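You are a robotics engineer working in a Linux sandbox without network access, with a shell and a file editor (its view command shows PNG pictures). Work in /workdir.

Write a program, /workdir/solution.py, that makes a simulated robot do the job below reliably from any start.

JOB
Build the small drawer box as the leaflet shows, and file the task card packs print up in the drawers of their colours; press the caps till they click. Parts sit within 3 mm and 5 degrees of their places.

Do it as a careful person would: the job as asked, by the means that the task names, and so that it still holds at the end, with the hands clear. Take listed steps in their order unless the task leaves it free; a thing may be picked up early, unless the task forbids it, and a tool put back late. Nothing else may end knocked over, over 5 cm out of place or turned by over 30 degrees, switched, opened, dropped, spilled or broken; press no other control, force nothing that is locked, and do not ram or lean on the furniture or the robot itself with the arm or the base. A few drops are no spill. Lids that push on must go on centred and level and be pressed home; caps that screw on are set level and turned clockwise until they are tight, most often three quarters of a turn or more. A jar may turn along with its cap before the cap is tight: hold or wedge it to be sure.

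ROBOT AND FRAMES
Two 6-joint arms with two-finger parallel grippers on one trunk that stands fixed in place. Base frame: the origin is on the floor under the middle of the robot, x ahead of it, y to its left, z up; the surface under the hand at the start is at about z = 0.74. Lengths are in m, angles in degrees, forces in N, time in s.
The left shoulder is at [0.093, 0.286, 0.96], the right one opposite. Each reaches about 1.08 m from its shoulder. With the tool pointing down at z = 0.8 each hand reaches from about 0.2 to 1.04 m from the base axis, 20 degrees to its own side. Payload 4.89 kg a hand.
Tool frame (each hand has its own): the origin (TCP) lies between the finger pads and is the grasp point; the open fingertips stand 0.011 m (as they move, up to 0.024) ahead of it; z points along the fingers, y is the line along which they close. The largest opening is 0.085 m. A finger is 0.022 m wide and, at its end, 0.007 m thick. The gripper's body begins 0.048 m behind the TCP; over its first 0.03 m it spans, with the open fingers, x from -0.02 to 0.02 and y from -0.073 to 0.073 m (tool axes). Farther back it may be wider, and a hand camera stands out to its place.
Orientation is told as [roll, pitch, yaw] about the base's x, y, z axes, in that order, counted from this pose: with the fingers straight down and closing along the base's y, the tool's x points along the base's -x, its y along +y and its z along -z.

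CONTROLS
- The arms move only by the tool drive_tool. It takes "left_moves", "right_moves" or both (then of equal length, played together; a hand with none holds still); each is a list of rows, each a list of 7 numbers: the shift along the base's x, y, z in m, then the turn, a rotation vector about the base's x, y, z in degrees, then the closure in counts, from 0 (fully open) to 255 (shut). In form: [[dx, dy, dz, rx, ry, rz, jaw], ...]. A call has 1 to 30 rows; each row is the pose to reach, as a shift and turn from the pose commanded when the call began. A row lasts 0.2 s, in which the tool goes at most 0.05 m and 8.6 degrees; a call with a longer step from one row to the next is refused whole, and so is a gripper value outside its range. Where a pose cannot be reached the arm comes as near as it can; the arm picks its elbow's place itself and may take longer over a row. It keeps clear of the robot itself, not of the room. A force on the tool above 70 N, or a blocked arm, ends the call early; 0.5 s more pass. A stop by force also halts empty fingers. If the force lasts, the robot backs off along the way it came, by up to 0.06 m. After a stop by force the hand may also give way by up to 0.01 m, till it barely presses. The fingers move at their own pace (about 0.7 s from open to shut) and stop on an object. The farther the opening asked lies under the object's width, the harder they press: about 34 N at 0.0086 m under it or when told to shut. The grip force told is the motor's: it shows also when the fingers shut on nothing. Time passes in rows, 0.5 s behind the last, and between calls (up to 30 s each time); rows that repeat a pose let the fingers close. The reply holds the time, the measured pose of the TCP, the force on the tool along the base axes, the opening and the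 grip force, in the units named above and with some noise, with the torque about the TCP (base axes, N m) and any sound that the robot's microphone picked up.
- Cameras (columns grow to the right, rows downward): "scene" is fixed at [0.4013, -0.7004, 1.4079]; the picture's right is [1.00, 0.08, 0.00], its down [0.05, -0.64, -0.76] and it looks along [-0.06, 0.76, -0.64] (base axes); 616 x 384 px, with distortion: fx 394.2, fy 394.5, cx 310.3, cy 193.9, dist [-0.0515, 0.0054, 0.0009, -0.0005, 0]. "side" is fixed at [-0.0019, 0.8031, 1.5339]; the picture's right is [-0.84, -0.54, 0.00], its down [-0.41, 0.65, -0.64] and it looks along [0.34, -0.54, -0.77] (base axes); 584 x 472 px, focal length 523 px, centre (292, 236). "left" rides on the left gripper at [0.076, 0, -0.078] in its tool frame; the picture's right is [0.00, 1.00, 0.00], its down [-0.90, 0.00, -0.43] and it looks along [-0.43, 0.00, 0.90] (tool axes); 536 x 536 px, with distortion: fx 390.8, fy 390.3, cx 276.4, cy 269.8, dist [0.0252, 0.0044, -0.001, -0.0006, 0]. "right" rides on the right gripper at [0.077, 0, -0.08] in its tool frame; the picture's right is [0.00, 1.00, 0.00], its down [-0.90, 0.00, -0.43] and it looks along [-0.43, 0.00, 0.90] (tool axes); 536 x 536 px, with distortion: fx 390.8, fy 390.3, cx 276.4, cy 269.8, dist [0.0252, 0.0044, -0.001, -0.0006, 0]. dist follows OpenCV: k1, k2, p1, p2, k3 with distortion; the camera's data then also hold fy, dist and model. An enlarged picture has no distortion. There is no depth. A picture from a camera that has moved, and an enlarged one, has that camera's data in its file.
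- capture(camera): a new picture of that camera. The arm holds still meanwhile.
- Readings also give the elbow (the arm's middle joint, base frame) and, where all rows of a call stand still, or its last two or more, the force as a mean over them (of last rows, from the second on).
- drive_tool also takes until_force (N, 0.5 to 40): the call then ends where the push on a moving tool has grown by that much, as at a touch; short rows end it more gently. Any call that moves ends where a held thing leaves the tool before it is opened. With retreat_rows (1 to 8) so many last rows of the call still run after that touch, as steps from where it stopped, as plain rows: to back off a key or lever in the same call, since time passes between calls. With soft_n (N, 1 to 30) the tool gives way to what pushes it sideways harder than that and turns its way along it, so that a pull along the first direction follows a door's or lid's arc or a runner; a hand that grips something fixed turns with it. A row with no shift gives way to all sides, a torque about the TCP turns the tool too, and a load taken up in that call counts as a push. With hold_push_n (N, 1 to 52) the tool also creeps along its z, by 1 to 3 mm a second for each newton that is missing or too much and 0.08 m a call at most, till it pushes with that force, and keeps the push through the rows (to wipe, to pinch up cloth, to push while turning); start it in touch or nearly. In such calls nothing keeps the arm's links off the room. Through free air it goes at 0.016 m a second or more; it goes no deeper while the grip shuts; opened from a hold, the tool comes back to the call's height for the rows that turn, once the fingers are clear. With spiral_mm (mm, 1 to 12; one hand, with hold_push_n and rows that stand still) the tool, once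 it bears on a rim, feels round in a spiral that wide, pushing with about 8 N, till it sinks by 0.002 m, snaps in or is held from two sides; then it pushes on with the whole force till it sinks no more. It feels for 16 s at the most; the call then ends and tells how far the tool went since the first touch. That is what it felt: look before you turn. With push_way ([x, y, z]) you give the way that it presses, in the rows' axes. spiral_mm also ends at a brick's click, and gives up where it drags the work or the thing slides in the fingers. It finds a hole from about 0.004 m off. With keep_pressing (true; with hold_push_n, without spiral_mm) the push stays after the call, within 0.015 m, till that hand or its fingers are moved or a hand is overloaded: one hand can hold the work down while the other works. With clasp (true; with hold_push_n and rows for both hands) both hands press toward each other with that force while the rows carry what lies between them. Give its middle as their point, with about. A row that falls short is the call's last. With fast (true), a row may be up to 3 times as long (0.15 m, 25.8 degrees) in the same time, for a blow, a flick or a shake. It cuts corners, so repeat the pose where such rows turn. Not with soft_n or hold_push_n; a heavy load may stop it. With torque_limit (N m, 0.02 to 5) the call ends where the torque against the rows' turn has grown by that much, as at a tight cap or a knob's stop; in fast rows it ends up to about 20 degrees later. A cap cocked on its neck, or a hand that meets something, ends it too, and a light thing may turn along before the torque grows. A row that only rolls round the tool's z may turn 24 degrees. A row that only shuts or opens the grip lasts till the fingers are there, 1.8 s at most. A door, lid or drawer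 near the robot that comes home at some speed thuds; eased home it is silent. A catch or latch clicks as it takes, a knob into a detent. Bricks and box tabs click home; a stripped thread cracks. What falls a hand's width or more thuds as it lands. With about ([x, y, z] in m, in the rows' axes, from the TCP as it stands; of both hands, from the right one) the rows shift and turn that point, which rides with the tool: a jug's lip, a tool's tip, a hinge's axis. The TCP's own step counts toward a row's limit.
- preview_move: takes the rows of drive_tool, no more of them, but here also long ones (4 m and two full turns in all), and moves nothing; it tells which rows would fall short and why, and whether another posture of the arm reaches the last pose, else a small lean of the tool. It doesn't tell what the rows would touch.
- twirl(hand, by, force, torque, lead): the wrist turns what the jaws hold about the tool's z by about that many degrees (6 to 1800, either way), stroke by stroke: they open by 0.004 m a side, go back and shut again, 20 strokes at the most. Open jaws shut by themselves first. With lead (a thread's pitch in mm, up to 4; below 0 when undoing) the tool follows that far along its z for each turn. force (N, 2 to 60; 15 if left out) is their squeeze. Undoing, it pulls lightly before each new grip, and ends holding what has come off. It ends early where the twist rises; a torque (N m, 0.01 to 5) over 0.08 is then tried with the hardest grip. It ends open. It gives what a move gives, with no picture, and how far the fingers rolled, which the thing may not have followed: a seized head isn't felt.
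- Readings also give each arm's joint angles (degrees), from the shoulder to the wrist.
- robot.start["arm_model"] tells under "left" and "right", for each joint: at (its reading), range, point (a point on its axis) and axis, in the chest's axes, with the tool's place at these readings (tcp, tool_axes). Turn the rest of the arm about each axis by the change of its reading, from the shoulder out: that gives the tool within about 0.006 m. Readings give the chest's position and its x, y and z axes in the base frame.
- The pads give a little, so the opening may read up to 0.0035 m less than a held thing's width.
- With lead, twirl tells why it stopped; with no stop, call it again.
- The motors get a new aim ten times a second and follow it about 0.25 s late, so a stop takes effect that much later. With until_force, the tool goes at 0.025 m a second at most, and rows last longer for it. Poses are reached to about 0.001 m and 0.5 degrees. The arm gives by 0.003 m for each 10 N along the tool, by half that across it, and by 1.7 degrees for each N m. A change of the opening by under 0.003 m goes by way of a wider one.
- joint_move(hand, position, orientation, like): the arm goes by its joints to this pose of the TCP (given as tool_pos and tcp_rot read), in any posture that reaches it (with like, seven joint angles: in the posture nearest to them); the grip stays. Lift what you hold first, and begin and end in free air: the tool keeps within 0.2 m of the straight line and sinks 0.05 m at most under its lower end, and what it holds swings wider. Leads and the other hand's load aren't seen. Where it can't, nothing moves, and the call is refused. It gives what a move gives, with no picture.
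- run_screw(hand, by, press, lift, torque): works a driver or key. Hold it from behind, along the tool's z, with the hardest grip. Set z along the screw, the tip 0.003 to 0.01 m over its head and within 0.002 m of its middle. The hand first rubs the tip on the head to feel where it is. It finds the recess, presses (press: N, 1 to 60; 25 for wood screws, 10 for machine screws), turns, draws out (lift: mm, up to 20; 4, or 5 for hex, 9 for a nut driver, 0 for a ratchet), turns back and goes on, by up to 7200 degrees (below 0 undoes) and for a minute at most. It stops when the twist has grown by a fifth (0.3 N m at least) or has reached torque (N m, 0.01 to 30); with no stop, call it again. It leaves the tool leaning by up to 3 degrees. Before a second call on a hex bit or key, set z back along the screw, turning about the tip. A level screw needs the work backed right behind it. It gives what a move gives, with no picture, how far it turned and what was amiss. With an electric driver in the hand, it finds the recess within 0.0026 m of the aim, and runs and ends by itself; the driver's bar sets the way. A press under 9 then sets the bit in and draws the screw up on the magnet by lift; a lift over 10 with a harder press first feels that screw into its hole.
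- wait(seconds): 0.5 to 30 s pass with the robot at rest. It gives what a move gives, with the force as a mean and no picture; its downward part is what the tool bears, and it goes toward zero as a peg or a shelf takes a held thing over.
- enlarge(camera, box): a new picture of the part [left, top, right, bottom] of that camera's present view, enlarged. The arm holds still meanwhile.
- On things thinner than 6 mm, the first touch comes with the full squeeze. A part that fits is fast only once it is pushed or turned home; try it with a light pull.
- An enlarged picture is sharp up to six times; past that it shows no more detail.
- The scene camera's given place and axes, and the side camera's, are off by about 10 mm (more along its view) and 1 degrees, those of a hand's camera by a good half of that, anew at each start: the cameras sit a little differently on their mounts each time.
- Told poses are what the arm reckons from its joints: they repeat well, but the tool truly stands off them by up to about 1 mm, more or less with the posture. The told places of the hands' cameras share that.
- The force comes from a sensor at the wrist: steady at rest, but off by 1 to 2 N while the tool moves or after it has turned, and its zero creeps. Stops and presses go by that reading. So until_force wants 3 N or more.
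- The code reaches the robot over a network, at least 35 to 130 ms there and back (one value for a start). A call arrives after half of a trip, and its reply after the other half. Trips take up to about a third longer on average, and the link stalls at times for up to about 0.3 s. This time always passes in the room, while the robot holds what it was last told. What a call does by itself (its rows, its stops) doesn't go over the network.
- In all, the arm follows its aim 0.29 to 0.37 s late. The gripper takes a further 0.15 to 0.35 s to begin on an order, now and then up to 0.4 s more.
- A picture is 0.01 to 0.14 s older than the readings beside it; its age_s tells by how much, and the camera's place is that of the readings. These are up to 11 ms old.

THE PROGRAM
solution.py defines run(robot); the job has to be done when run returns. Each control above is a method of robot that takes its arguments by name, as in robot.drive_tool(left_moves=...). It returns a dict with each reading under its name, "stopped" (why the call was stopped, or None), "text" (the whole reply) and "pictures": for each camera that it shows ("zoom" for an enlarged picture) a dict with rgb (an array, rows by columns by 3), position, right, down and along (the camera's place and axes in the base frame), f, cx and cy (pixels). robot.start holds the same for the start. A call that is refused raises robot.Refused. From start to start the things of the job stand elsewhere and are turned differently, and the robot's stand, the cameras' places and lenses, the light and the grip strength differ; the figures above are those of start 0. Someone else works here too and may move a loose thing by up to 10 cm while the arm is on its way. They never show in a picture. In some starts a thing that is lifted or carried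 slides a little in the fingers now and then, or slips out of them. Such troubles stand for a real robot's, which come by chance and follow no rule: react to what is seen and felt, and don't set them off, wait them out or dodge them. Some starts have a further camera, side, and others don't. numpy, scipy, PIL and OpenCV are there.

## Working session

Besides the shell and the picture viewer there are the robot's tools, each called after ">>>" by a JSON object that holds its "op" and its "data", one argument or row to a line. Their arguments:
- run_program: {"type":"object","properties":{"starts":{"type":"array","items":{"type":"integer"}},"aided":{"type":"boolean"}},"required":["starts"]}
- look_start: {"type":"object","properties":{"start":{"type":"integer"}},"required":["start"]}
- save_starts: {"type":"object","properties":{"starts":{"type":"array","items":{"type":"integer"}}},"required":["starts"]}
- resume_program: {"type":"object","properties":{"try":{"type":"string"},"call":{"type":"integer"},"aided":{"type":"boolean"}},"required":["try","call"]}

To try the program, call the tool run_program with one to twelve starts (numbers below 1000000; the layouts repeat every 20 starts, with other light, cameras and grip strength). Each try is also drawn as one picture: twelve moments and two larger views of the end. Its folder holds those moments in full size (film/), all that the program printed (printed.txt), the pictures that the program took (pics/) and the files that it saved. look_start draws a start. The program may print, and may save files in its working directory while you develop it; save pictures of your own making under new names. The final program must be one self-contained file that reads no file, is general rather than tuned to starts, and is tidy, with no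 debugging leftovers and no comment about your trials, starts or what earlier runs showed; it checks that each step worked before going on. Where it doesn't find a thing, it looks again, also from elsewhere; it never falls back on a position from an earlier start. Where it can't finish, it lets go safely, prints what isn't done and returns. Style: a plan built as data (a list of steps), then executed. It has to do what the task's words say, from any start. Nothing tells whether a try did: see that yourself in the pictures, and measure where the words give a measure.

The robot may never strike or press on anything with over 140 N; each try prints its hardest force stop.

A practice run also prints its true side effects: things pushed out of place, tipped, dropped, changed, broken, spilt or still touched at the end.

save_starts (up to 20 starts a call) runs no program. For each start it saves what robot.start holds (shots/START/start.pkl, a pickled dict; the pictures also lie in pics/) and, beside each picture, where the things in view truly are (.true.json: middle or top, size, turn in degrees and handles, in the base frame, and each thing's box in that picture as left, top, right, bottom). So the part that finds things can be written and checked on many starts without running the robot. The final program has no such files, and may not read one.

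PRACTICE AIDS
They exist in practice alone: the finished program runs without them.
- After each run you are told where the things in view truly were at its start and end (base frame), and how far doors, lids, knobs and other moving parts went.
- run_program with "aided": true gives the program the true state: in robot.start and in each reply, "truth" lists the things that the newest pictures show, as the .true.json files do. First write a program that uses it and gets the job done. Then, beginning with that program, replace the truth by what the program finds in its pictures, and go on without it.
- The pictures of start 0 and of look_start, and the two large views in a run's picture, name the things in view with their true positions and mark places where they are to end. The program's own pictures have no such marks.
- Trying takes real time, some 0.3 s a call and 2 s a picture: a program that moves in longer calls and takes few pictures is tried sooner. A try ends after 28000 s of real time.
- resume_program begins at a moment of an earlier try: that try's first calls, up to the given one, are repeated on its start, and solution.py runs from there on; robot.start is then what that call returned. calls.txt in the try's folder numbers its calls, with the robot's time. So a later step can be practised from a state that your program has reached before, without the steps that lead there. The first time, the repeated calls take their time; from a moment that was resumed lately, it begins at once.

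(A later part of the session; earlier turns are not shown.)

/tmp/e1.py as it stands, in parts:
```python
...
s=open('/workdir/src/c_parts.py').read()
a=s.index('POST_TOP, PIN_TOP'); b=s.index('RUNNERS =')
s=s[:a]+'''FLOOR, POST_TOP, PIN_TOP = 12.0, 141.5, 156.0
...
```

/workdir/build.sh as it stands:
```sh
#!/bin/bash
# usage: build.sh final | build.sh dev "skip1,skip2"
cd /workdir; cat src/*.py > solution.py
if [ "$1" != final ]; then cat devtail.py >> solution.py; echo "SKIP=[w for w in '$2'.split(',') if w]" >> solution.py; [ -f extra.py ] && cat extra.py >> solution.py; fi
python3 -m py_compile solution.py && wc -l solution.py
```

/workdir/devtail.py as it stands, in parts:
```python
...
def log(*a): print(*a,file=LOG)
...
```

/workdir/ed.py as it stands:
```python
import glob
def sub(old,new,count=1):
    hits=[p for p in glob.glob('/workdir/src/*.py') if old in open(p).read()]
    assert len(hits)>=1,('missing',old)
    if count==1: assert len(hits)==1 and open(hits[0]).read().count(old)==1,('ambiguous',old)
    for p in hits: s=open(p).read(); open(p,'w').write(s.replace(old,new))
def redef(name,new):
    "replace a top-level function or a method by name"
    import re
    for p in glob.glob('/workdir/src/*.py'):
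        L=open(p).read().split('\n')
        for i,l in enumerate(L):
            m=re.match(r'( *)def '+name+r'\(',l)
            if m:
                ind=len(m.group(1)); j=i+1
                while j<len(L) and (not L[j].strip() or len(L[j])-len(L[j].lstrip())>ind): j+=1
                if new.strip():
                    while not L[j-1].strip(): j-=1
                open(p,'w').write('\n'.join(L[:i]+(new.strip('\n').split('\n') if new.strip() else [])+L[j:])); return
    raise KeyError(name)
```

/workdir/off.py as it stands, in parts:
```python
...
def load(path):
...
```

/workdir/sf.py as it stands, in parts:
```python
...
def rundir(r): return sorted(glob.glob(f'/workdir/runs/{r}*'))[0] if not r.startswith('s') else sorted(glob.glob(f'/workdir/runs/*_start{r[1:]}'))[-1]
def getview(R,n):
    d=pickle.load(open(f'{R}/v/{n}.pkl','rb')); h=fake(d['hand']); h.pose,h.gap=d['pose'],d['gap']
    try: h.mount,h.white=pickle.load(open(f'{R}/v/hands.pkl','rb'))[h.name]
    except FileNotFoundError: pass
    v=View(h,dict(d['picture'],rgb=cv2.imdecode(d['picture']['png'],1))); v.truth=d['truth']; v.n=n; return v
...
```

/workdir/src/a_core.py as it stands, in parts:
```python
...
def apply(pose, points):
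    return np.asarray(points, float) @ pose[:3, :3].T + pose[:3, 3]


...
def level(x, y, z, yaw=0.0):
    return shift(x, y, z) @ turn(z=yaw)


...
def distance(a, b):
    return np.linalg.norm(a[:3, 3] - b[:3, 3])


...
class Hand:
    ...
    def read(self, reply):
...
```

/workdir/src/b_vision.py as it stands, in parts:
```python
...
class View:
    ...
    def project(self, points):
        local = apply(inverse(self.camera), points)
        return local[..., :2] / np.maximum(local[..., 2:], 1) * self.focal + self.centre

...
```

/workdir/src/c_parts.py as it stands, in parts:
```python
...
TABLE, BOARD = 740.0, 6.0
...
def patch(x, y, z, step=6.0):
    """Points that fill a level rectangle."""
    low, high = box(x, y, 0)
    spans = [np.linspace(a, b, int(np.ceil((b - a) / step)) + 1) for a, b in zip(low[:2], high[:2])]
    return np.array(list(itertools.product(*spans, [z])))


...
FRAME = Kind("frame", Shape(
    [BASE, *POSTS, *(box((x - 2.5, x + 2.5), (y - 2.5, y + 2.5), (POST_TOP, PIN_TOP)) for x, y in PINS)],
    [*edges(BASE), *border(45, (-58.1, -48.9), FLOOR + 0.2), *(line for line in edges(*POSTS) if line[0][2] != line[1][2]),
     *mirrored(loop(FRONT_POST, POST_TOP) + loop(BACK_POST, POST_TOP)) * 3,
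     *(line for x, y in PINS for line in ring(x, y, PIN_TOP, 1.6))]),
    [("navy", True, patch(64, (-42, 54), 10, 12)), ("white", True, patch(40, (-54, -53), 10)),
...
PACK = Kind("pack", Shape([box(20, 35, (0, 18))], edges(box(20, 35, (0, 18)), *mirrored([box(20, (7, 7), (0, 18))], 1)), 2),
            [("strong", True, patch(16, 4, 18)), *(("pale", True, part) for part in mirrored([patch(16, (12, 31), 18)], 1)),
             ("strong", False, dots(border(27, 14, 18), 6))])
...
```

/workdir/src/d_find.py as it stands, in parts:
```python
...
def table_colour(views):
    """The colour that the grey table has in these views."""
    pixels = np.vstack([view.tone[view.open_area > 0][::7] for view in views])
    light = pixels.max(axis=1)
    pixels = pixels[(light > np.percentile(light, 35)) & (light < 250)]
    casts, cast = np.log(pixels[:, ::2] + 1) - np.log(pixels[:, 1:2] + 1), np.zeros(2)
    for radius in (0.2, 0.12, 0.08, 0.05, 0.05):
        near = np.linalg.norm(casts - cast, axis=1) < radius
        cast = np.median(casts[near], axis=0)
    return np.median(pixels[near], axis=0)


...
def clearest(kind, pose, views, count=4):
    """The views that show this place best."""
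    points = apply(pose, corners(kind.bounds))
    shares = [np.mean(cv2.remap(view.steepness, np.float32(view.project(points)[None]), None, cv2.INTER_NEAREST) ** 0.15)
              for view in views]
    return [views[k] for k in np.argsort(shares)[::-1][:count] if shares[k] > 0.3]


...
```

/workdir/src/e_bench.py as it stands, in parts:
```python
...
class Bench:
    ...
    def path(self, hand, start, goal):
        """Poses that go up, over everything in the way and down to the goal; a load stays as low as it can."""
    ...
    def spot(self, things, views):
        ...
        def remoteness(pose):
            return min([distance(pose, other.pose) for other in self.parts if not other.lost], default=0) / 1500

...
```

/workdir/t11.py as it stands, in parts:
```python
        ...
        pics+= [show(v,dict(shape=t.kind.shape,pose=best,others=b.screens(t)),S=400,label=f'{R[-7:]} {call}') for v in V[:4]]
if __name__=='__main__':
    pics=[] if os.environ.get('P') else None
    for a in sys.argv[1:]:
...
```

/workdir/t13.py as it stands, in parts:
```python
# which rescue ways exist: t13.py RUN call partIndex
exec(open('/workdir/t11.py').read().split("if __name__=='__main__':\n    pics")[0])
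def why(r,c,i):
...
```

View /workdir/v/a.jpg

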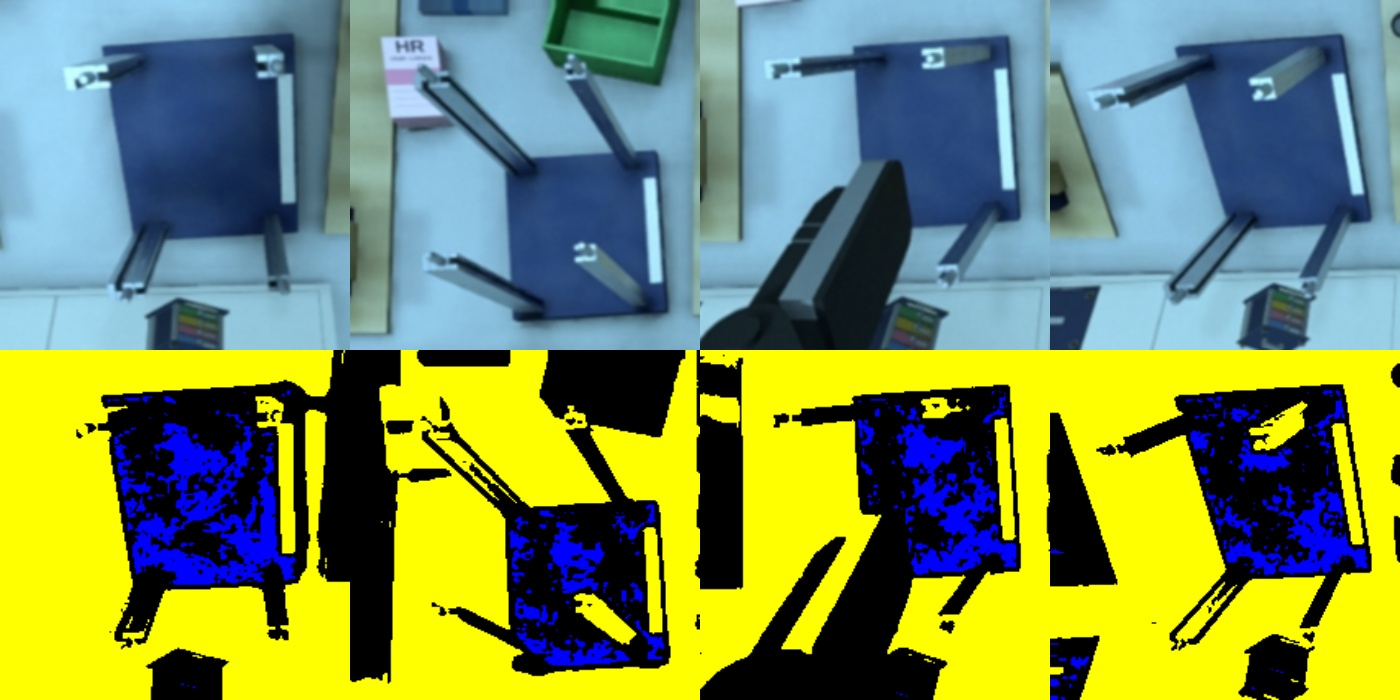

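```bash
cd /workdir; sed -n '/^class View/,/^class Shape/p' src/b_vision.py | head -110; cat > /tmp/s33.py <<'E'
exec(open('/workdir/t11.py').read().split("if __name__=='__main__':\n    pics")[0])
import glob
for R in sorted(glob.glob('/workdir/runs/03[589]_start*')):
    try: V=[getview(R,n) for n in range(13)]
    except Exception as e: continue
    T={x['name']:x for v in V for x in v.truth or []}
    f=T['drawer box frame']; p=level(f['centre'][0]*1000,f['centre'][1]*1000,TABLE,f['yaw'])
    out=R[-11:]
    for h in ('left','right'):
        Vs=[v for v in V if v.hand.name==h]; C=clearest(FRAME,p,Vs,3); S=[];W=[]
        for v in C:
            px=np.round(v.project(apply(p,patch(40,30,12,3)))).astype(int).clip(0,535)
            S.append(np.array([s[px[:,1],px[:,0]] for s in v.shades]))
        if S:
            S=np.hstack(S); out+=f' | {h[0]} w{np.round(Vs[0].hand.white)} hue {np.percentile(S[0],[20,50,80]).round()} s {np.median(S[1]):.2f}'
    print(out,flush=True)
E
timeout 560 python3 /tmp/s33.py
```

```text
class View:
    """A picture of a hand's camera, free of distortion, with the tool's pose at that moment."""

    def __init__(self, hand, picture):
        self.hand, self.tool, self.gap = hand, hand.pose.copy(), hand.gap
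        self.focal = np.array([picture["f"], picture.get("fy", picture["f"])])
        self.centre = np.array([picture["cx"], picture["cy"]]) - 0.5
        self.rgb = np.asarray(picture["rgb"], np.float32)
        self.size = np.array(self.rgb.shape[1::-1])
        if picture.get("dist") is not None:
            lens = np.eye(3)
            lens[[0, 1], [0, 1]], lens[:2, 2] = self.focal, self.centre
            maps = cv2.initUndistortRectifyMap(lens, np.array(picture["dist"], float), None, lens,
                                               tuple(self.size.tolist()), cv2.CV_32FC1)
            self.rgb = cv2.remap(self.rgb, *maps, cv2.INTER_CUBIC, borderMode=cv2.BORDER_REPLICATE).clip(0, 255)
        self.tone = cv2.GaussianBlur(self.rgb, (0, 0), 0.7)

    @property
    def camera(self):
        return self.tool @ self.hand.mount

    @property
    def eye(self):
        return self.camera[:3, 3]

    @cached_property
    def shades(self):
        """Hue, strength of colour and lightness, measured against the table."""
        return cv2.split(cv2.cvtColor(np.float32(self.tone / self.hand.white), cv2.COLOR_RGB2HSV))

    @cached_property
    def steepness(self):
        """A weight for each pixel that is high where it looks straight down past the fingers."""
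        rays = self.rays(np.dstack(np.meshgrid(*map(np.arange, self.size))))
        return np.float32(np.clip(-rays[..., 2], 0, 1) ** 8 * self.open_area)

    def project(self, points):
        local = apply(inverse(self.camera), points)
        return local[..., :2] / np.maximum(local[..., 2:], 1) * self.focal + self.centre

    def rays(self, pixels):
        flat = (np.asarray(pixels, float) - self.centre) / self.focal
        return unit(np.concatenate([flat, np.ones_like(flat[..., :1])], axis=-1) @ self.camera[:3, :3].T)

    def at_height(self, pixels, z):
        rays = self.rays(pixels)
        return self.eye + rays * (z - self.eye[2]) / np.minimum(rays[..., 2:], -1e-3)

    def depths(self, shapes):
        """How far each pixel sees before one of these placed shapes is in the way."""
        coarse = np.dstack(np.meshgrid(*((np.arange(100) + 0.5) * size / 100 for size in self.size)))
        ahead = self.eye + self.rays(coarse)
        depths = np.min([shape.meets(pose, self.eye, ahead) for shape, pose in shapes], axis=0)
        return cv2.resize(np.float32(depths.clip(0, 2000)), self.size.tolist(), interpolation=cv2.INTER_NEAREST)

    def outline(self, *clouds):
        """A mask of what the hulls of these point clouds cover."""
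        mask = np.zeros(self.rgb.shape[:2], np.uint8)
        for cloud in clouds:
            pixels = np.round(self.project(cloud).clip(-9000, 9000)).astype(np.int32)
            cv2.fillConvexPoly(mask, cv2.convexHull(pixels), 1)
        return mask

    @cached_property
    def open_area(self):
        """A mask of the picture without its border and the hand's own fingers, which have no colour."""
        y, z = self.gap / 2, fingertip(self.gap)
        pad = corners(box(12, (y - 0.8, y + 8.5), (z + 1, z - 39)))
        back = corners(box(9, (y, y + 16), (z - 8, z - 45)))
        link = np.vstack([corners(box(15, (y - 1, y + 20), (z - 35, -45))), corners(box(15, (y - 4, 80), (z - 44, -50)))])
        mask = 1 - self.outline(*(apply(self.tool, part * [1, side, 1]) for part in (pad, back, link) for side in (1, -1)))
        coloured = np.ptp(self.tone, axis=2) > np.maximum(0.35 * self.tone.max(axis=2), 14)
        mask |= cv2.erode(np.uint8(coloured), np.ones((9, 9), np.uint8))
        mask[:4], mask[-4:], mask[:, :4], mask[:, -4:] = 0, 0, 0, 0
        return mask

    def edge_table(self, pixels, normals, reach):
        """For half-pixel steps along each normal: where the nearest colour edge is, and how clear."""
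        steps = np.arange(-2 * reach, 2 * reach + 1) / 2
        line = pixels[:, None] + steps[None, :, None] * normals[:, None]
        along = normals[:, None, ::-1] * [1, -1]
        colour = np.mean([sample(self.tone, line + k * along) for k in (-2, -1, 0, 1, 2)], axis=0)
        light = cv2.blur(colour.mean(axis=2), (11, 1))
        slope = np.linalg.norm(np.gradient(colour, axis=1), axis=2) * 2
        before, after = np.roll(slope, 1, axis=1), np.roll(slope, -1, axis=1)
        clarity = slope / (slope + 4 + 0.06 * light)
        peak = (slope > before) & (slope >= after) & (slope > 2 + 0.015 * light)
        peak &= slope > 0.3 * cv2.dilate(slope, np.ones((1, 13), np.uint8))
        peak[:, [0, -1]] = False
        place = steps + 0.25 * (after - before) / np.maximum(2 * slope - before - after, 1e-6)
        index = np.arange(len(steps))
        left = np.maximum.accumulate(np.where(peak, index, -9999), axis=1)
        right = np.minimum.accumulate(np.where(peak, index, 9999)[:, ::-1], axis=1)[:, ::-1]
        nearest = np.where(index - left <= right - index, left, right).clip(0, len(steps) - 1)
        return np.take_along_axis(np.where(peak, place, 999), nearest, 1), np.take_along_axis(clarity, nearest, 1)


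def nudge(change):
    return shift(*change[:3]) @ turn(*change[3:6])


def edge_samples(shape, pose, view, others, past_fingers):
    """The shape's edge points that this view shows, with their pixels and normals."""
    points = apply(pose, shape.points)
    pixels = view.project(points)
    along = view.project(apply(pose, shape.points + shape.tangents)) - pixels
    seen = ((pixels > 4) & (pixels < view.size - 5)).all(axis=1)
    seen &= np.abs(np.sum(unit(points - view.eye) * (shape.tangents @ pose[:3, :3].T), axis=1)) < 0.997
    if not shape.sharp.all():
        hull = cv2.convexHull(np.float32(pixels))
035_start10 | l w[145. 141. 130.] hue [225. 226. 227.] s 0.46 | r w[149. 144. 134.] hue [143. 224. 226.] s 0.47
035_start11 | l w[137. 145. 149.] hue [224. 226. 227.] s 0.47 | r w[170. 175. 181.] hue [222. 224. 225.] s 0.49
/035_start4 | l w[139. 141. 135.] hue [224. 225. 226.] s 0.51
/035_start6 | l w[125. 138. 144.] hue [223. 224. 226.] s 0.52 | r w[139. 148. 154.] hue [214. 222. 224.] s 0.51
/035_start7 | l w[128. 132. 132.] hue [224. 225. 226.] s 0.50 | r w[123. 127. 128.] hue [223. 224. 224.] s 0.51
/035_start9 | l w[152. 163. 160.] hue [223. 224. 225.] s 0.47 | r w[145. 151. 149.] hue [223. 224. 225.] s 0.48
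038_start12 | l w[171. 182. 189.] hue [224. 225. 226.] s 0.46 | r w[200. 209. 213.] hue [192. 224. 225.] s 0.44
038_start13 | l w[124. 136. 139.] hue [223. 224. 225.] s 0.51
038_start14 | l w[128. 130. 122.] hue [224. 225. 227.] s 0.45 | r w[146. 149. 141.] hue [223. 225. 226.] s 0.46
038_start15 | l w[142. 143. 141.] hue [224. 225. 226.] s 0.48 | r w[141. 140. 140.] hue [225. 225. 227.] s 0.47
038_start16 | l w[187. 190. 185.] hue [223. 224. 225.] s 0.44 | r w[168. 173. 171.] hue [ 91. 223. 225.] s 0.41
038_start17 | l w[159. 169. 162.] hue [223. 224. 226.] s 0.43 | r w[188. 194. 187.] hue [221. 224. 225.] s 0.45
038_start18 | l w[145. 145. 141.] hue [224. 226. 227.] s 0.46
/038_start4 | l w[139. 141. 135.] hue [224. 225. 226.] s 0.51
039_start17 | l w[159. 169. 162.] hue [223. 224. 226.] s 0.43 | r w[188. 194. 187.] hue [221. 224. 225.] s 0.45
039_start18 | l w[145. 145. 141.] hue [224. 226. 227.] s 0.46
039_start19 | l w[144. 152. 148.] hue [224. 225. 226.] s 0.47 | r w[152. 151. 144.] hue [223. 224. 226.] s 0.50
039_start20 | l w[160. 168. 166.] hue [223. 225. 226.] s 0.48 | r w[143. 148. 146.] hue [222. 224. 225.] s 0.48
039_start21 | l w[161. 161. 154.] hue [224. 225. 226.] s 0.42 | r w[164. 166. 161.] hue [224. 225. 226.] s 0.45
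039_start22 | l w[140. 148. 148.] hue [224. 225. 226.] s 0.48 | r w[144. 147. 148.] hue [216. 224. 225.] s 0.46
039_start32 | l w[149. 179. 208.] hue [215. 216. 216.] s 0.55 | r w[158. 155. 145.] hue [223. 224. 226.] s 0.47
039_start35 | l w[141. 141. 145.] hue [224. 226. 227.] s 0.47 | r w[135. 140. 145.] hue [224. 225. 226.] s 0.49
```

```bash
cd /workdir; cat > /tmp/s33.py <<'E'
exec(open('/workdir/t11.py').read().split("if __name__=='__main__':\n    pics")[0])
R=rundir('039_start32')
V=[getview(R,n) for n in range(13)]
T={x['name']:x for v in V for x in v.truth or []}
L=[v for v in V if v.hand.name=='left']
print(table_colour(L),[np.round(table_colour([v])) for v in L])
for v in L:
    px=np.round(v.project(patch((380,390),(0,100),TABLE,5))).astype(int).clip(0,535); print(np.median(v.tone[px[:,1],px[:,0]],axis=0).round(),end='')
print()
for n,x in T.items():
  for h in ('left','right'):
    p=level(x['centre'][0]*1000,x['centre'][1]*1000,x['centre'][2]*1000,x.get('yaw',0))
    if not ('drawer' in n or 'pack' in n or 'plate' in n): continue
    S=[]
    for v in clearest(PACK,p,[v for v in V if v.hand.name==h],3):
        px=np.round(v.project(apply(p,patch(14,3,9,2) if 'pack' in n else patch(40,30,-8,4)))).astype(int).clip(0,535)
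        S.append(np.array([s[px[:,1],px[:,0]] for s in v.shades]))
    if S: print(n,h,np.median(np.hstack(S),axis=1).round(2).tolist())
ims=[cv2.resize(np.uint8(v.rgb),(300,300)) for v in V]+[np.zeros((300,300,3),np.uint8)]*2
cv2.imwrite('v/a.jpg',np.vstack([np.hstack(ims[i:i+5]) for i in (0,5,10)])[:,:,::-1])
E
timeout 560 python3 /tmp/s33.py | sed -E 's/([0-9]\.[0-9]{2})[0-9]+/\1/g'
```

```text
[154.99 181.73 215.84] [array([104., 117., 120.], dtype=float32), array([132., 152., 157.], dtype=float32), array([137., 157., 184.], dtype=float32), array([163., 192., 228.], dtype=float32), array([165., 197., 230.], dtype=float32), array([160., 189., 218.], dtype=float32), array([146., 199., 220.], dtype=float32)]
[123. 171. 199.][130. 180. 208.][123. 172. 196.][125. 175. 204.][135. 189. 219.][134. 187. 217.][144. 200. 232.]
drawer box frame left [215.75, 0.55, 0.57]
drawer box frame right [224.08, 0.43, 0.55]
green card drawer left [134.96, 0.5, 0.82]
green card drawer right [125.38, 0.43, 0.73]
green task card pack right [125.83, 0.40, 1.02]
yellow card drawer left [57.49, 0.68, 0.73]
yellow task card pack right [47.77, 0.70, 1.29]
pink card drawer left [334.16, 0.33, 0.75]
pink task card pack left [322.38, 0.18, 1.16]
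pink task card pack right [339.10, 0.38, 1.16]
blue card drawer left [207.83, 0.60, 0.93]
blue task card pack left [204.41, 0.55, 1.22]
blue task card pack right [212.42, 0.54, 1.07]
```

View /workdir/v/a.jpg

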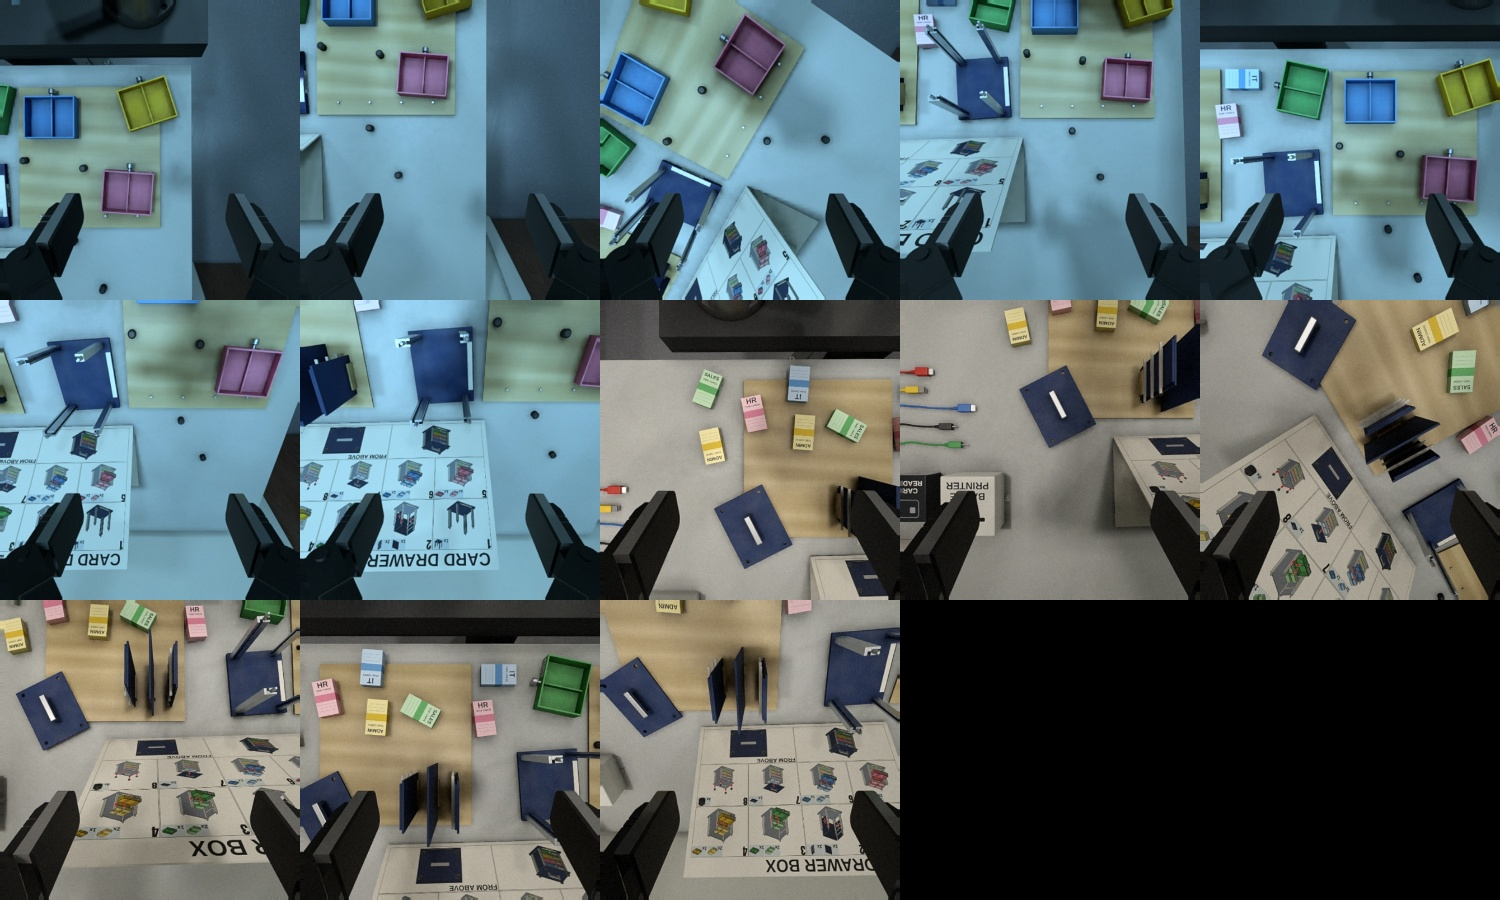

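>>> {"op": "save_starts", "data": {
  "starts": [500,501,502,503,504,505,506,507,508,509,510,511,512,513,514,515,516,517,518,519]
}}

```text
shots/500: start.pkl, pics/000_scene.true.json, pics/000_right.true.json, pics/000_left.true.json, pics/000_side.true.json
shots/501: start.pkl, pics/000_scene.true.json, pics/000_right.true.json, pics/000_left.true.json, pics/000_side.true.json
shots/502: start.pkl, pics/000_scene.true.json, pics/000_right.true.json, pics/000_left.true.json, pics/000_side.true.json
shots/503: start.pkl, pics/000_scene.true.json, pics/000_right.true.json, pics/000_left.true.json, pics/000_side.true.json
shots/504: start.pkl, pics/000_scene.true.json, pics/000_right.true.json, pics/000_left.true.json, pics/000_side.true.json
shots/505: start.pkl, pics/000_scene.true.json, pics/000_right.true.json, pics/000_left.true.json, pics/000_side.true.json
shots/506: start.pkl, pics/000_scene.true.json, pics/000_right.true.json, pics/000_left.true.json, pics/000_side.true.json
shots/507: start.pkl, pics/000_scene.true.json, pics/000_right.true.json, pics/000_left.true.json, pics/000_side.true.json
shots/508: start.pkl, pics/000_scene.true.json, pics/000_right.true.json, pics/000_left.true.json, pics/000_side.true.json
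shots/509: start.pkl, pics/000_scene.true.json, pics/000_right.true.json, pics/000_left.true.json, pics/000_side.true.json
shots/510: start.pkl, pics/000_scene.true.json, pics/000_right.true.json, pics/000_left.true.json, pics/000_side.true.json
shots/511: start.pkl, pics/000_scene.true.json, pics/000_right.true.json, pics/000_left.true.json, pics/000_side.true.json
shots/512: start.pkl, pics/000_scene.true.json, pics/000_right.true.json, pics/000_left.true.json, pics/000_side.true.json
shots/513: start.pkl, pics/000_scene.true.json, pics/000_right.true.json, pics/000_left.true.json, pics/000_side.true.json
shots/514: start.pkl, pics/000_scene.true.json, pics/000_right.true.json, pics/000_left.true.json, pics/000_side.true.json
shots/515: start.pkl, pics/000_scene.true.json, pics/000_right.true.json, pics/000_left.true.json, pics/000_side.true.json
shots/516: start.pkl, pics/000_scene.true.json, pics/000_right.true.json, pics/000_left.true.json, pics/000_side.true.json
shots/517: start.pkl, pics/000_scene.true.json, pics/000_right.true.json, pics/000_left.true.json, pics/000_side.true.json
shots/518: start.pkl, pics/000_scene.true.json, pics/000_right.true.json, pics/000_left.true.json, pics/000_side.true.json
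shots/519: start.pkl, pics/000_scene.true.json, pics/000_right.true.json, pics/000_left.true.json, pics/000_side.true.json
```

>>> {"op": "save_starts", "data": {
  "starts": [520,521,522,523,524,525,526,527,528,529,530,531,532,533,534,535,536,537,538,539]
}}

```text
shots/520: start.pkl, pics/000_scene.true.json, pics/000_right.true.json, pics/000_left.true.json, pics/000_side.true.json
shots/521: start.pkl, pics/000_scene.true.json, pics/000_right.true.json, pics/000_left.true.json, pics/000_side.true.json
shots/522: start.pkl, pics/000_scene.true.json, pics/000_right.true.json, pics/000_left.true.json, pics/000_side.true.json
shots/523: start.pkl, pics/000_scene.true.json, pics/000_right.true.json, pics/000_left.true.json, pics/000_side.true.json
shots/524: start.pkl, pics/000_scene.true.json, pics/000_right.true.json, pics/000_left.true.json, pics/000_side.true.json
shots/525: start.pkl, pics/000_scene.true.json, pics/000_right.true.json, pics/000_left.true.json, pics/000_side.true.json
shots/526: start.pkl, pics/000_scene.true.json, pics/000_right.true.json, pics/000_left.true.json, pics/000_side.true.json
shots/527: start.pkl, pics/000_scene.true.json, pics/000_right.true.json, pics/000_left.true.json, pics/000_side.true.json
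shots/528: start.pkl, pics/000_scene.true.json, pics/000_right.true.json, pics/000_left.true.json, pics/000_side.true.json
shots/529: start.pkl, pics/000_scene.true.json, pics/000_right.true.json, pics/000_left.true.json, pics/000_side.true.json
shots/530: start.pkl, pics/000_scene.true.json, pics/000_right.true.json, pics/000_left.true.json, pics/000_side.true.json
shots/531: start.pkl, pics/000_scene.true.json, pics/000_right.true.json, pics/000_left.true.json, pics/000_side.true.json
shots/532: start.pkl, pics/000_scene.true.json, pics/000_right.true.json, pics/000_left.true.json, pics/000_side.true.json
shots/533: start.pkl, pics/000_scene.true.json, pics/000_right.true.json, pics/000_left.true.json, pics/000_side.true.json
shots/534: start.pkl, pics/000_scene.true.json, pics/000_right.true.json, pics/000_left.true.json, pics/000_side.true.json
shots/535: start.pkl, pics/000_scene.true.json, pics/000_right.true.json, pics/000_left.true.json, pics/000_side.true.json
shots/536: start.pkl, pics/000_scene.true.json, pics/000_right.true.json, pics/000_left.true.json, pics/000_side.true.json
shots/537: start.pkl, pics/000_scene.true.json, pics/000_right.true.json, pics/000_left.true.json, pics/000_side.true.json
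shots/538: start.pkl, pics/000_scene.true.json, pics/000_right.true.json, pics/000_left.true.json, pics/000_side.true.json
shots/539: start.pkl, pics/000_scene.true.json, pics/000_right.true.json, pics/000_left.true.json, pics/000_side.true.json
```

>>> {"op": "save_starts", "data": {
  "starts": [540,541,542,543,544,545,546,547,548,549,550,551,552,553,554,555,556,557,558,559]
}}

```text
shots/540: start.pkl, pics/000_scene.true.json, pics/000_right.true.json, pics/000_left.true.json, pics/000_side.true.json
shots/541: start.pkl, pics/000_scene.true.json, pics/000_right.true.json, pics/000_left.true.json, pics/000_side.true.json
shots/542: start.pkl, pics/000_scene.true.json, pics/000_right.true.json, pics/000_left.true.json, pics/000_side.true.json
shots/543: start.pkl, pics/000_scene.true.json, pics/000_right.true.json, pics/000_left.true.json, pics/000_side.true.json
shots/544: start.pkl, pics/000_scene.true.json, pics/000_right.true.json, pics/000_left.true.json, pics/000_side.true.json
shots/545: start.pkl, pics/000_scene.true.json, pics/000_right.true.json, pics/000_left.true.json, pics/000_side.true.json
shots/546: start.pkl, pics/000_scene.true.json, pics/000_right.true.json, pics/000_left.true.json, pics/000_side.true.json
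shots/547: start.pkl, pics/000_scene.true.json, pics/000_right.true.json, pics/000_left.true.json, pics/000_side.true.json
shots/548: start.pkl, pics/000_scene.true.json, pics/000_right.true.json, pics/000_left.true.json, pics/000_side.true.json
shots/549: start.pkl, pics/000_scene.true.json, pics/000_right.true.json, pics/000_left.true.json, pics/000_side.true.json
shots/550: start.pkl, pics/000_scene.true.json, pics/000_right.true.json, pics/000_left.true.json, pics/000_side.true.json
shots/551: start.pkl, pics/000_scene.true.json, pics/000_right.true.json, pics/000_left.true.json, pics/000_side.true.json
shots/552: start.pkl, pics/000_scene.true.json, pics/000_right.true.json, pics/000_left.true.json, pics/000_side.true.json
shots/553: start.pkl, pics/000_scene.true.json, pics/000_right.true.json, pics/000_left.true.json, pics/000_side.true.json
shots/554: start.pkl, pics/000_scene.true.json, pics/000_right.true.json, pics/000_left.true.json, pics/000_side.true.json
shots/555: start.pkl, pics/000_scene.true.json, pics/000_right.true.json, pics/000_left.true.json, pics/000_side.true.json
shots/556: start.pkl, pics/000_scene.true.json, pics/000_right.true.json, pics/000_left.true.json, pics/000_side.true.json
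shots/557: start.pkl, pics/000_scene.true.json, pics/000_right.true.json, pics/000_left.true.json, pics/000_side.true.json
shots/558: start.pkl, pics/000_scene.true.json, pics/000_right.true.json, pics/000_left.true.json, pics/000_side.true.json
shots/559: start.pkl, pics/000_scene.true.json, pics/000_right.true.json, pics/000_left.true.json, pics/000_side.true.json
```

```bash
cd /workdir; cat > /tmp/m.py <<'E'
import pickle,cv2,numpy as np
ims=[]
for s in range(500,560):
    d=pickle.load(open(f'shots/{s}/start.pkl','rb'))
    for h in ('left','right'):
        im=cv2.resize(np.asarray(d['pictures'][h]['rgb']),(125,125),interpolation=cv2.INTER_AREA).copy()
        cv2.putText(im,f'{s}{h[0]}',(2,12),0,.42,(255,0,0),1); ims.append(im)
cv2.imwrite('v/a.jpg',np.vstack([np.hstack(ims[i:i+12]) for i in range(0,120,12)])[:,:,::-1])
E
python3 /tmp/m.py
```

```text
(no output)
```

View /workdir/v/a.jpg

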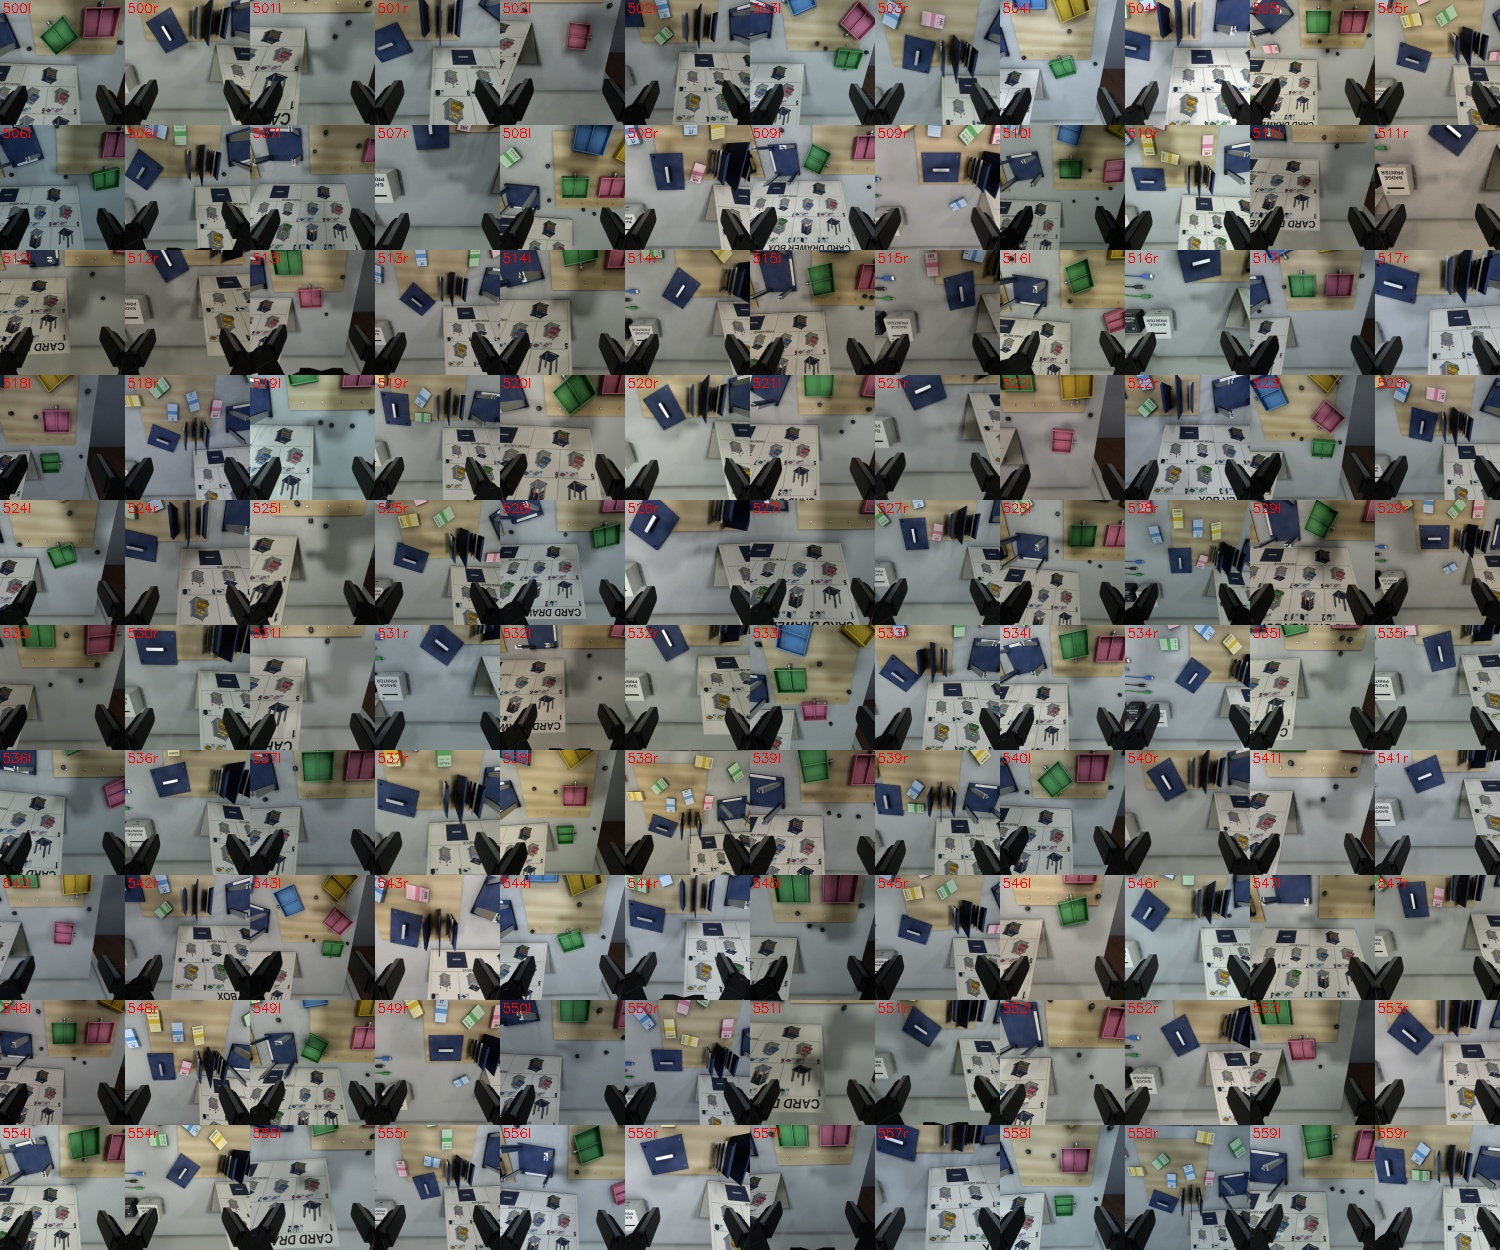

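```bash
cd /workdir; cp -r src src_039; cat > /tmp/m.py <<'E'
import pickle,cv2,numpy as np,os
R=[]
for s in list(range(0,20))+list(range(500,560)):
    if not os.path.exists(f'shots/{s}/start.pkl'): continue
    d=pickle.load(open(f'shots/{s}/start.pkl','rb'))
    for h in ('left','right'):
        im=np.float32(d['pictures'][h]['rgb']); g=im.mean(2)
        hp=g-cv2.GaussianBlur(g,(0,0),2); m=g>np.percentile(g,50); noise=1.48*np.median(np.abs(hp[m]))/np.median(g[m])*100
        def gr(s): b=cv2.GaussianBlur(g,(0,0),s); return np.hypot(*np.gradient(b))
        a,b=gr(.7),gr(2.0); e=(b>np.percentile(b[:330],98.5)); e[330:]=0; e&=a>=cv2.dilate(a,np.ones((3,3)))*.93
        r=np.median(a[e]/b[e]); sig=np.sqrt(max(0,(4-.49*r*r)/(r*r-1)))
        R.append((f'{s}{h[0]}',noise,sig,np.median(g[m])))
for k,n in ((1,'noise'),(2,'blur'),(3,'light')):
    R.sort(key=lambda r:r[k]); print(n,[(r[0],round(float(r[k]),2)) for r in R[:4]],'med',round(float(R[len(R)//2][k]),2),[(r[0],round(float(r[k]),2)) for r in R[-12:]])
E
python3 /tmp/m.py
cat > /tmp/e.py <<'E'
import sys; sys.path.insert(0,'/workdir')
from ed import *
sub("""    casts, cast = np.log(pixels[:, ::2] + 1) - np.log(pixels[:, 1:2] + 1), np.zeros(2)
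    for radius in (0.2, 0.12, 0.08, 0.05, 0.05):""","""    casts, cast = np.log(pixels[:, ::2] + 1) - np.log(pixels[:, 1:2] + 1), np.zeros(2)
    for radius in (np.inf, 0.2, 0.12, 0.08, 0.05, 0.05):""")
sub("""            return min([distance(pose, other.pose) for other in self.parts if not other.lost], default=0) / 1500""",
"""            return min(min([distance(pose, other.pose) for other in self.parts if not other.lost], default=0), 300) / 1500""")
E
python3 /tmp/e.py; ./build.sh dev ""; cat > /tmp/s33.py <<'E'
exec(open('/workdir/t11.py').read().split("if __name__=='__main__':\n    pics")[0])
import glob
for R in sorted(glob.glob('/workdir/runs/03[589]_start*')):
    try: V=[getview(R,n) for n in range(13)]
    except Exception as e: continue
    out=R[-11:]
    for h in ('left','right'):
        Vs=[v for v in V if v.hand.name==h]; out+=f' {np.round(table_colour(Vs)-Vs[0].hand.white)}'
    print(out,end=' ;')
E
python3 /tmp/s33.py
```

```text
noise [('509r', 0.43), ('556r', 0.5), ('5l', 0.5), ('11r', 0.5)] med 1.05 [('553l', 1.79), ('549l', 1.79), ('539l', 1.81), ('518r', 1.92), ('4r', 1.93), ('528r', 1.98), ('515l', 1.99), ('529r', 2.05), ('515r', 2.05), ('532l', 2.06), ('537l', 2.14), ('507l', 2.25)]
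blur [('511l', 0.49), ('14r', 0.5), ('6l', 0.52), ('505l', 0.52)] med 0.8 [('515r', 1.14), ('16r', 1.14), ('540r', 1.14), ('500l', 1.15), ('509r', 1.15), ('15l', 1.15), ('517l', 1.16), ('542l', 1.18), ('513l', 1.19), ('525l', 1.21), ('520r', 1.25), ('521r', 1.25)]
light [('18r', 84.67), ('530l', 105.0), ('518l', 109.0), ('7r', 110.33)] med 143.0 [('554l', 170.0), ('556r', 171.0), ('5r', 171.33), ('509l', 172.33), ('1l', 174.67), ('504l', 175.67), ('16l', 176.0), ('543r', 177.67), ('510r', 178.0), ('12r', 180.33), ('17r', 186.0), ('504r', 191.0)]
2151 solution.py
035_start10 [-0. -0.  0.] [ 0. -1. -1.] ;035_start11 [2. 2. 1.] [0. 1. 1.] ;/035_start4 [-0. -0. -0.] [2. 2. 2.] ;/035_start6 [0. 0. 0.] [0. 1. 1.] ;/035_start7 [-1. -1. -1.] [1. 2. 1.] ;/035_start9 [-1. -1. -1.] [-2. -3. -2.] ;038_start12 [-0. -0. -0.] [1. 1. 3.] ;038_start13 [0. 0. 0.] [-2. -2. -2.] ;038_start14 [ 0.  0. -0.] [-0. -1. -0.] ;038_start15 [-3. -2. -2.] [-1. -1. -1.] ;038_start16 [-0. -0. -0.] [-3. -2. -2.] ;038_start17 [0. 0. 0.] [0. 0. 1.] ;038_start18 [-0. -0.  0.] [2. 1. 2.] ;/038_start4 [-0. -0. -0.] [2. 2. 2.] ;039_start17 [0. 0. 0.] [0. 0. 1.] ;039_start18 [-0.  0.  0.] [2. 1. 2.] ;039_start19 [-0. -1. -0.] [ 0. -0.  0.] ;039_start20 [-0. -0. -0.] [1. 2. 2.] ;039_start21 [ 0.  0. -0.] [-2. -2. -1.] ;039_start22 [ 0.  0. -0.] [-1. -0. -0.] ;039_start32 [-30. -12. -18.] [3. 3. 3.] ;039_start35 [-0.  0.  0.] [2. 2. 2.] ;
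```

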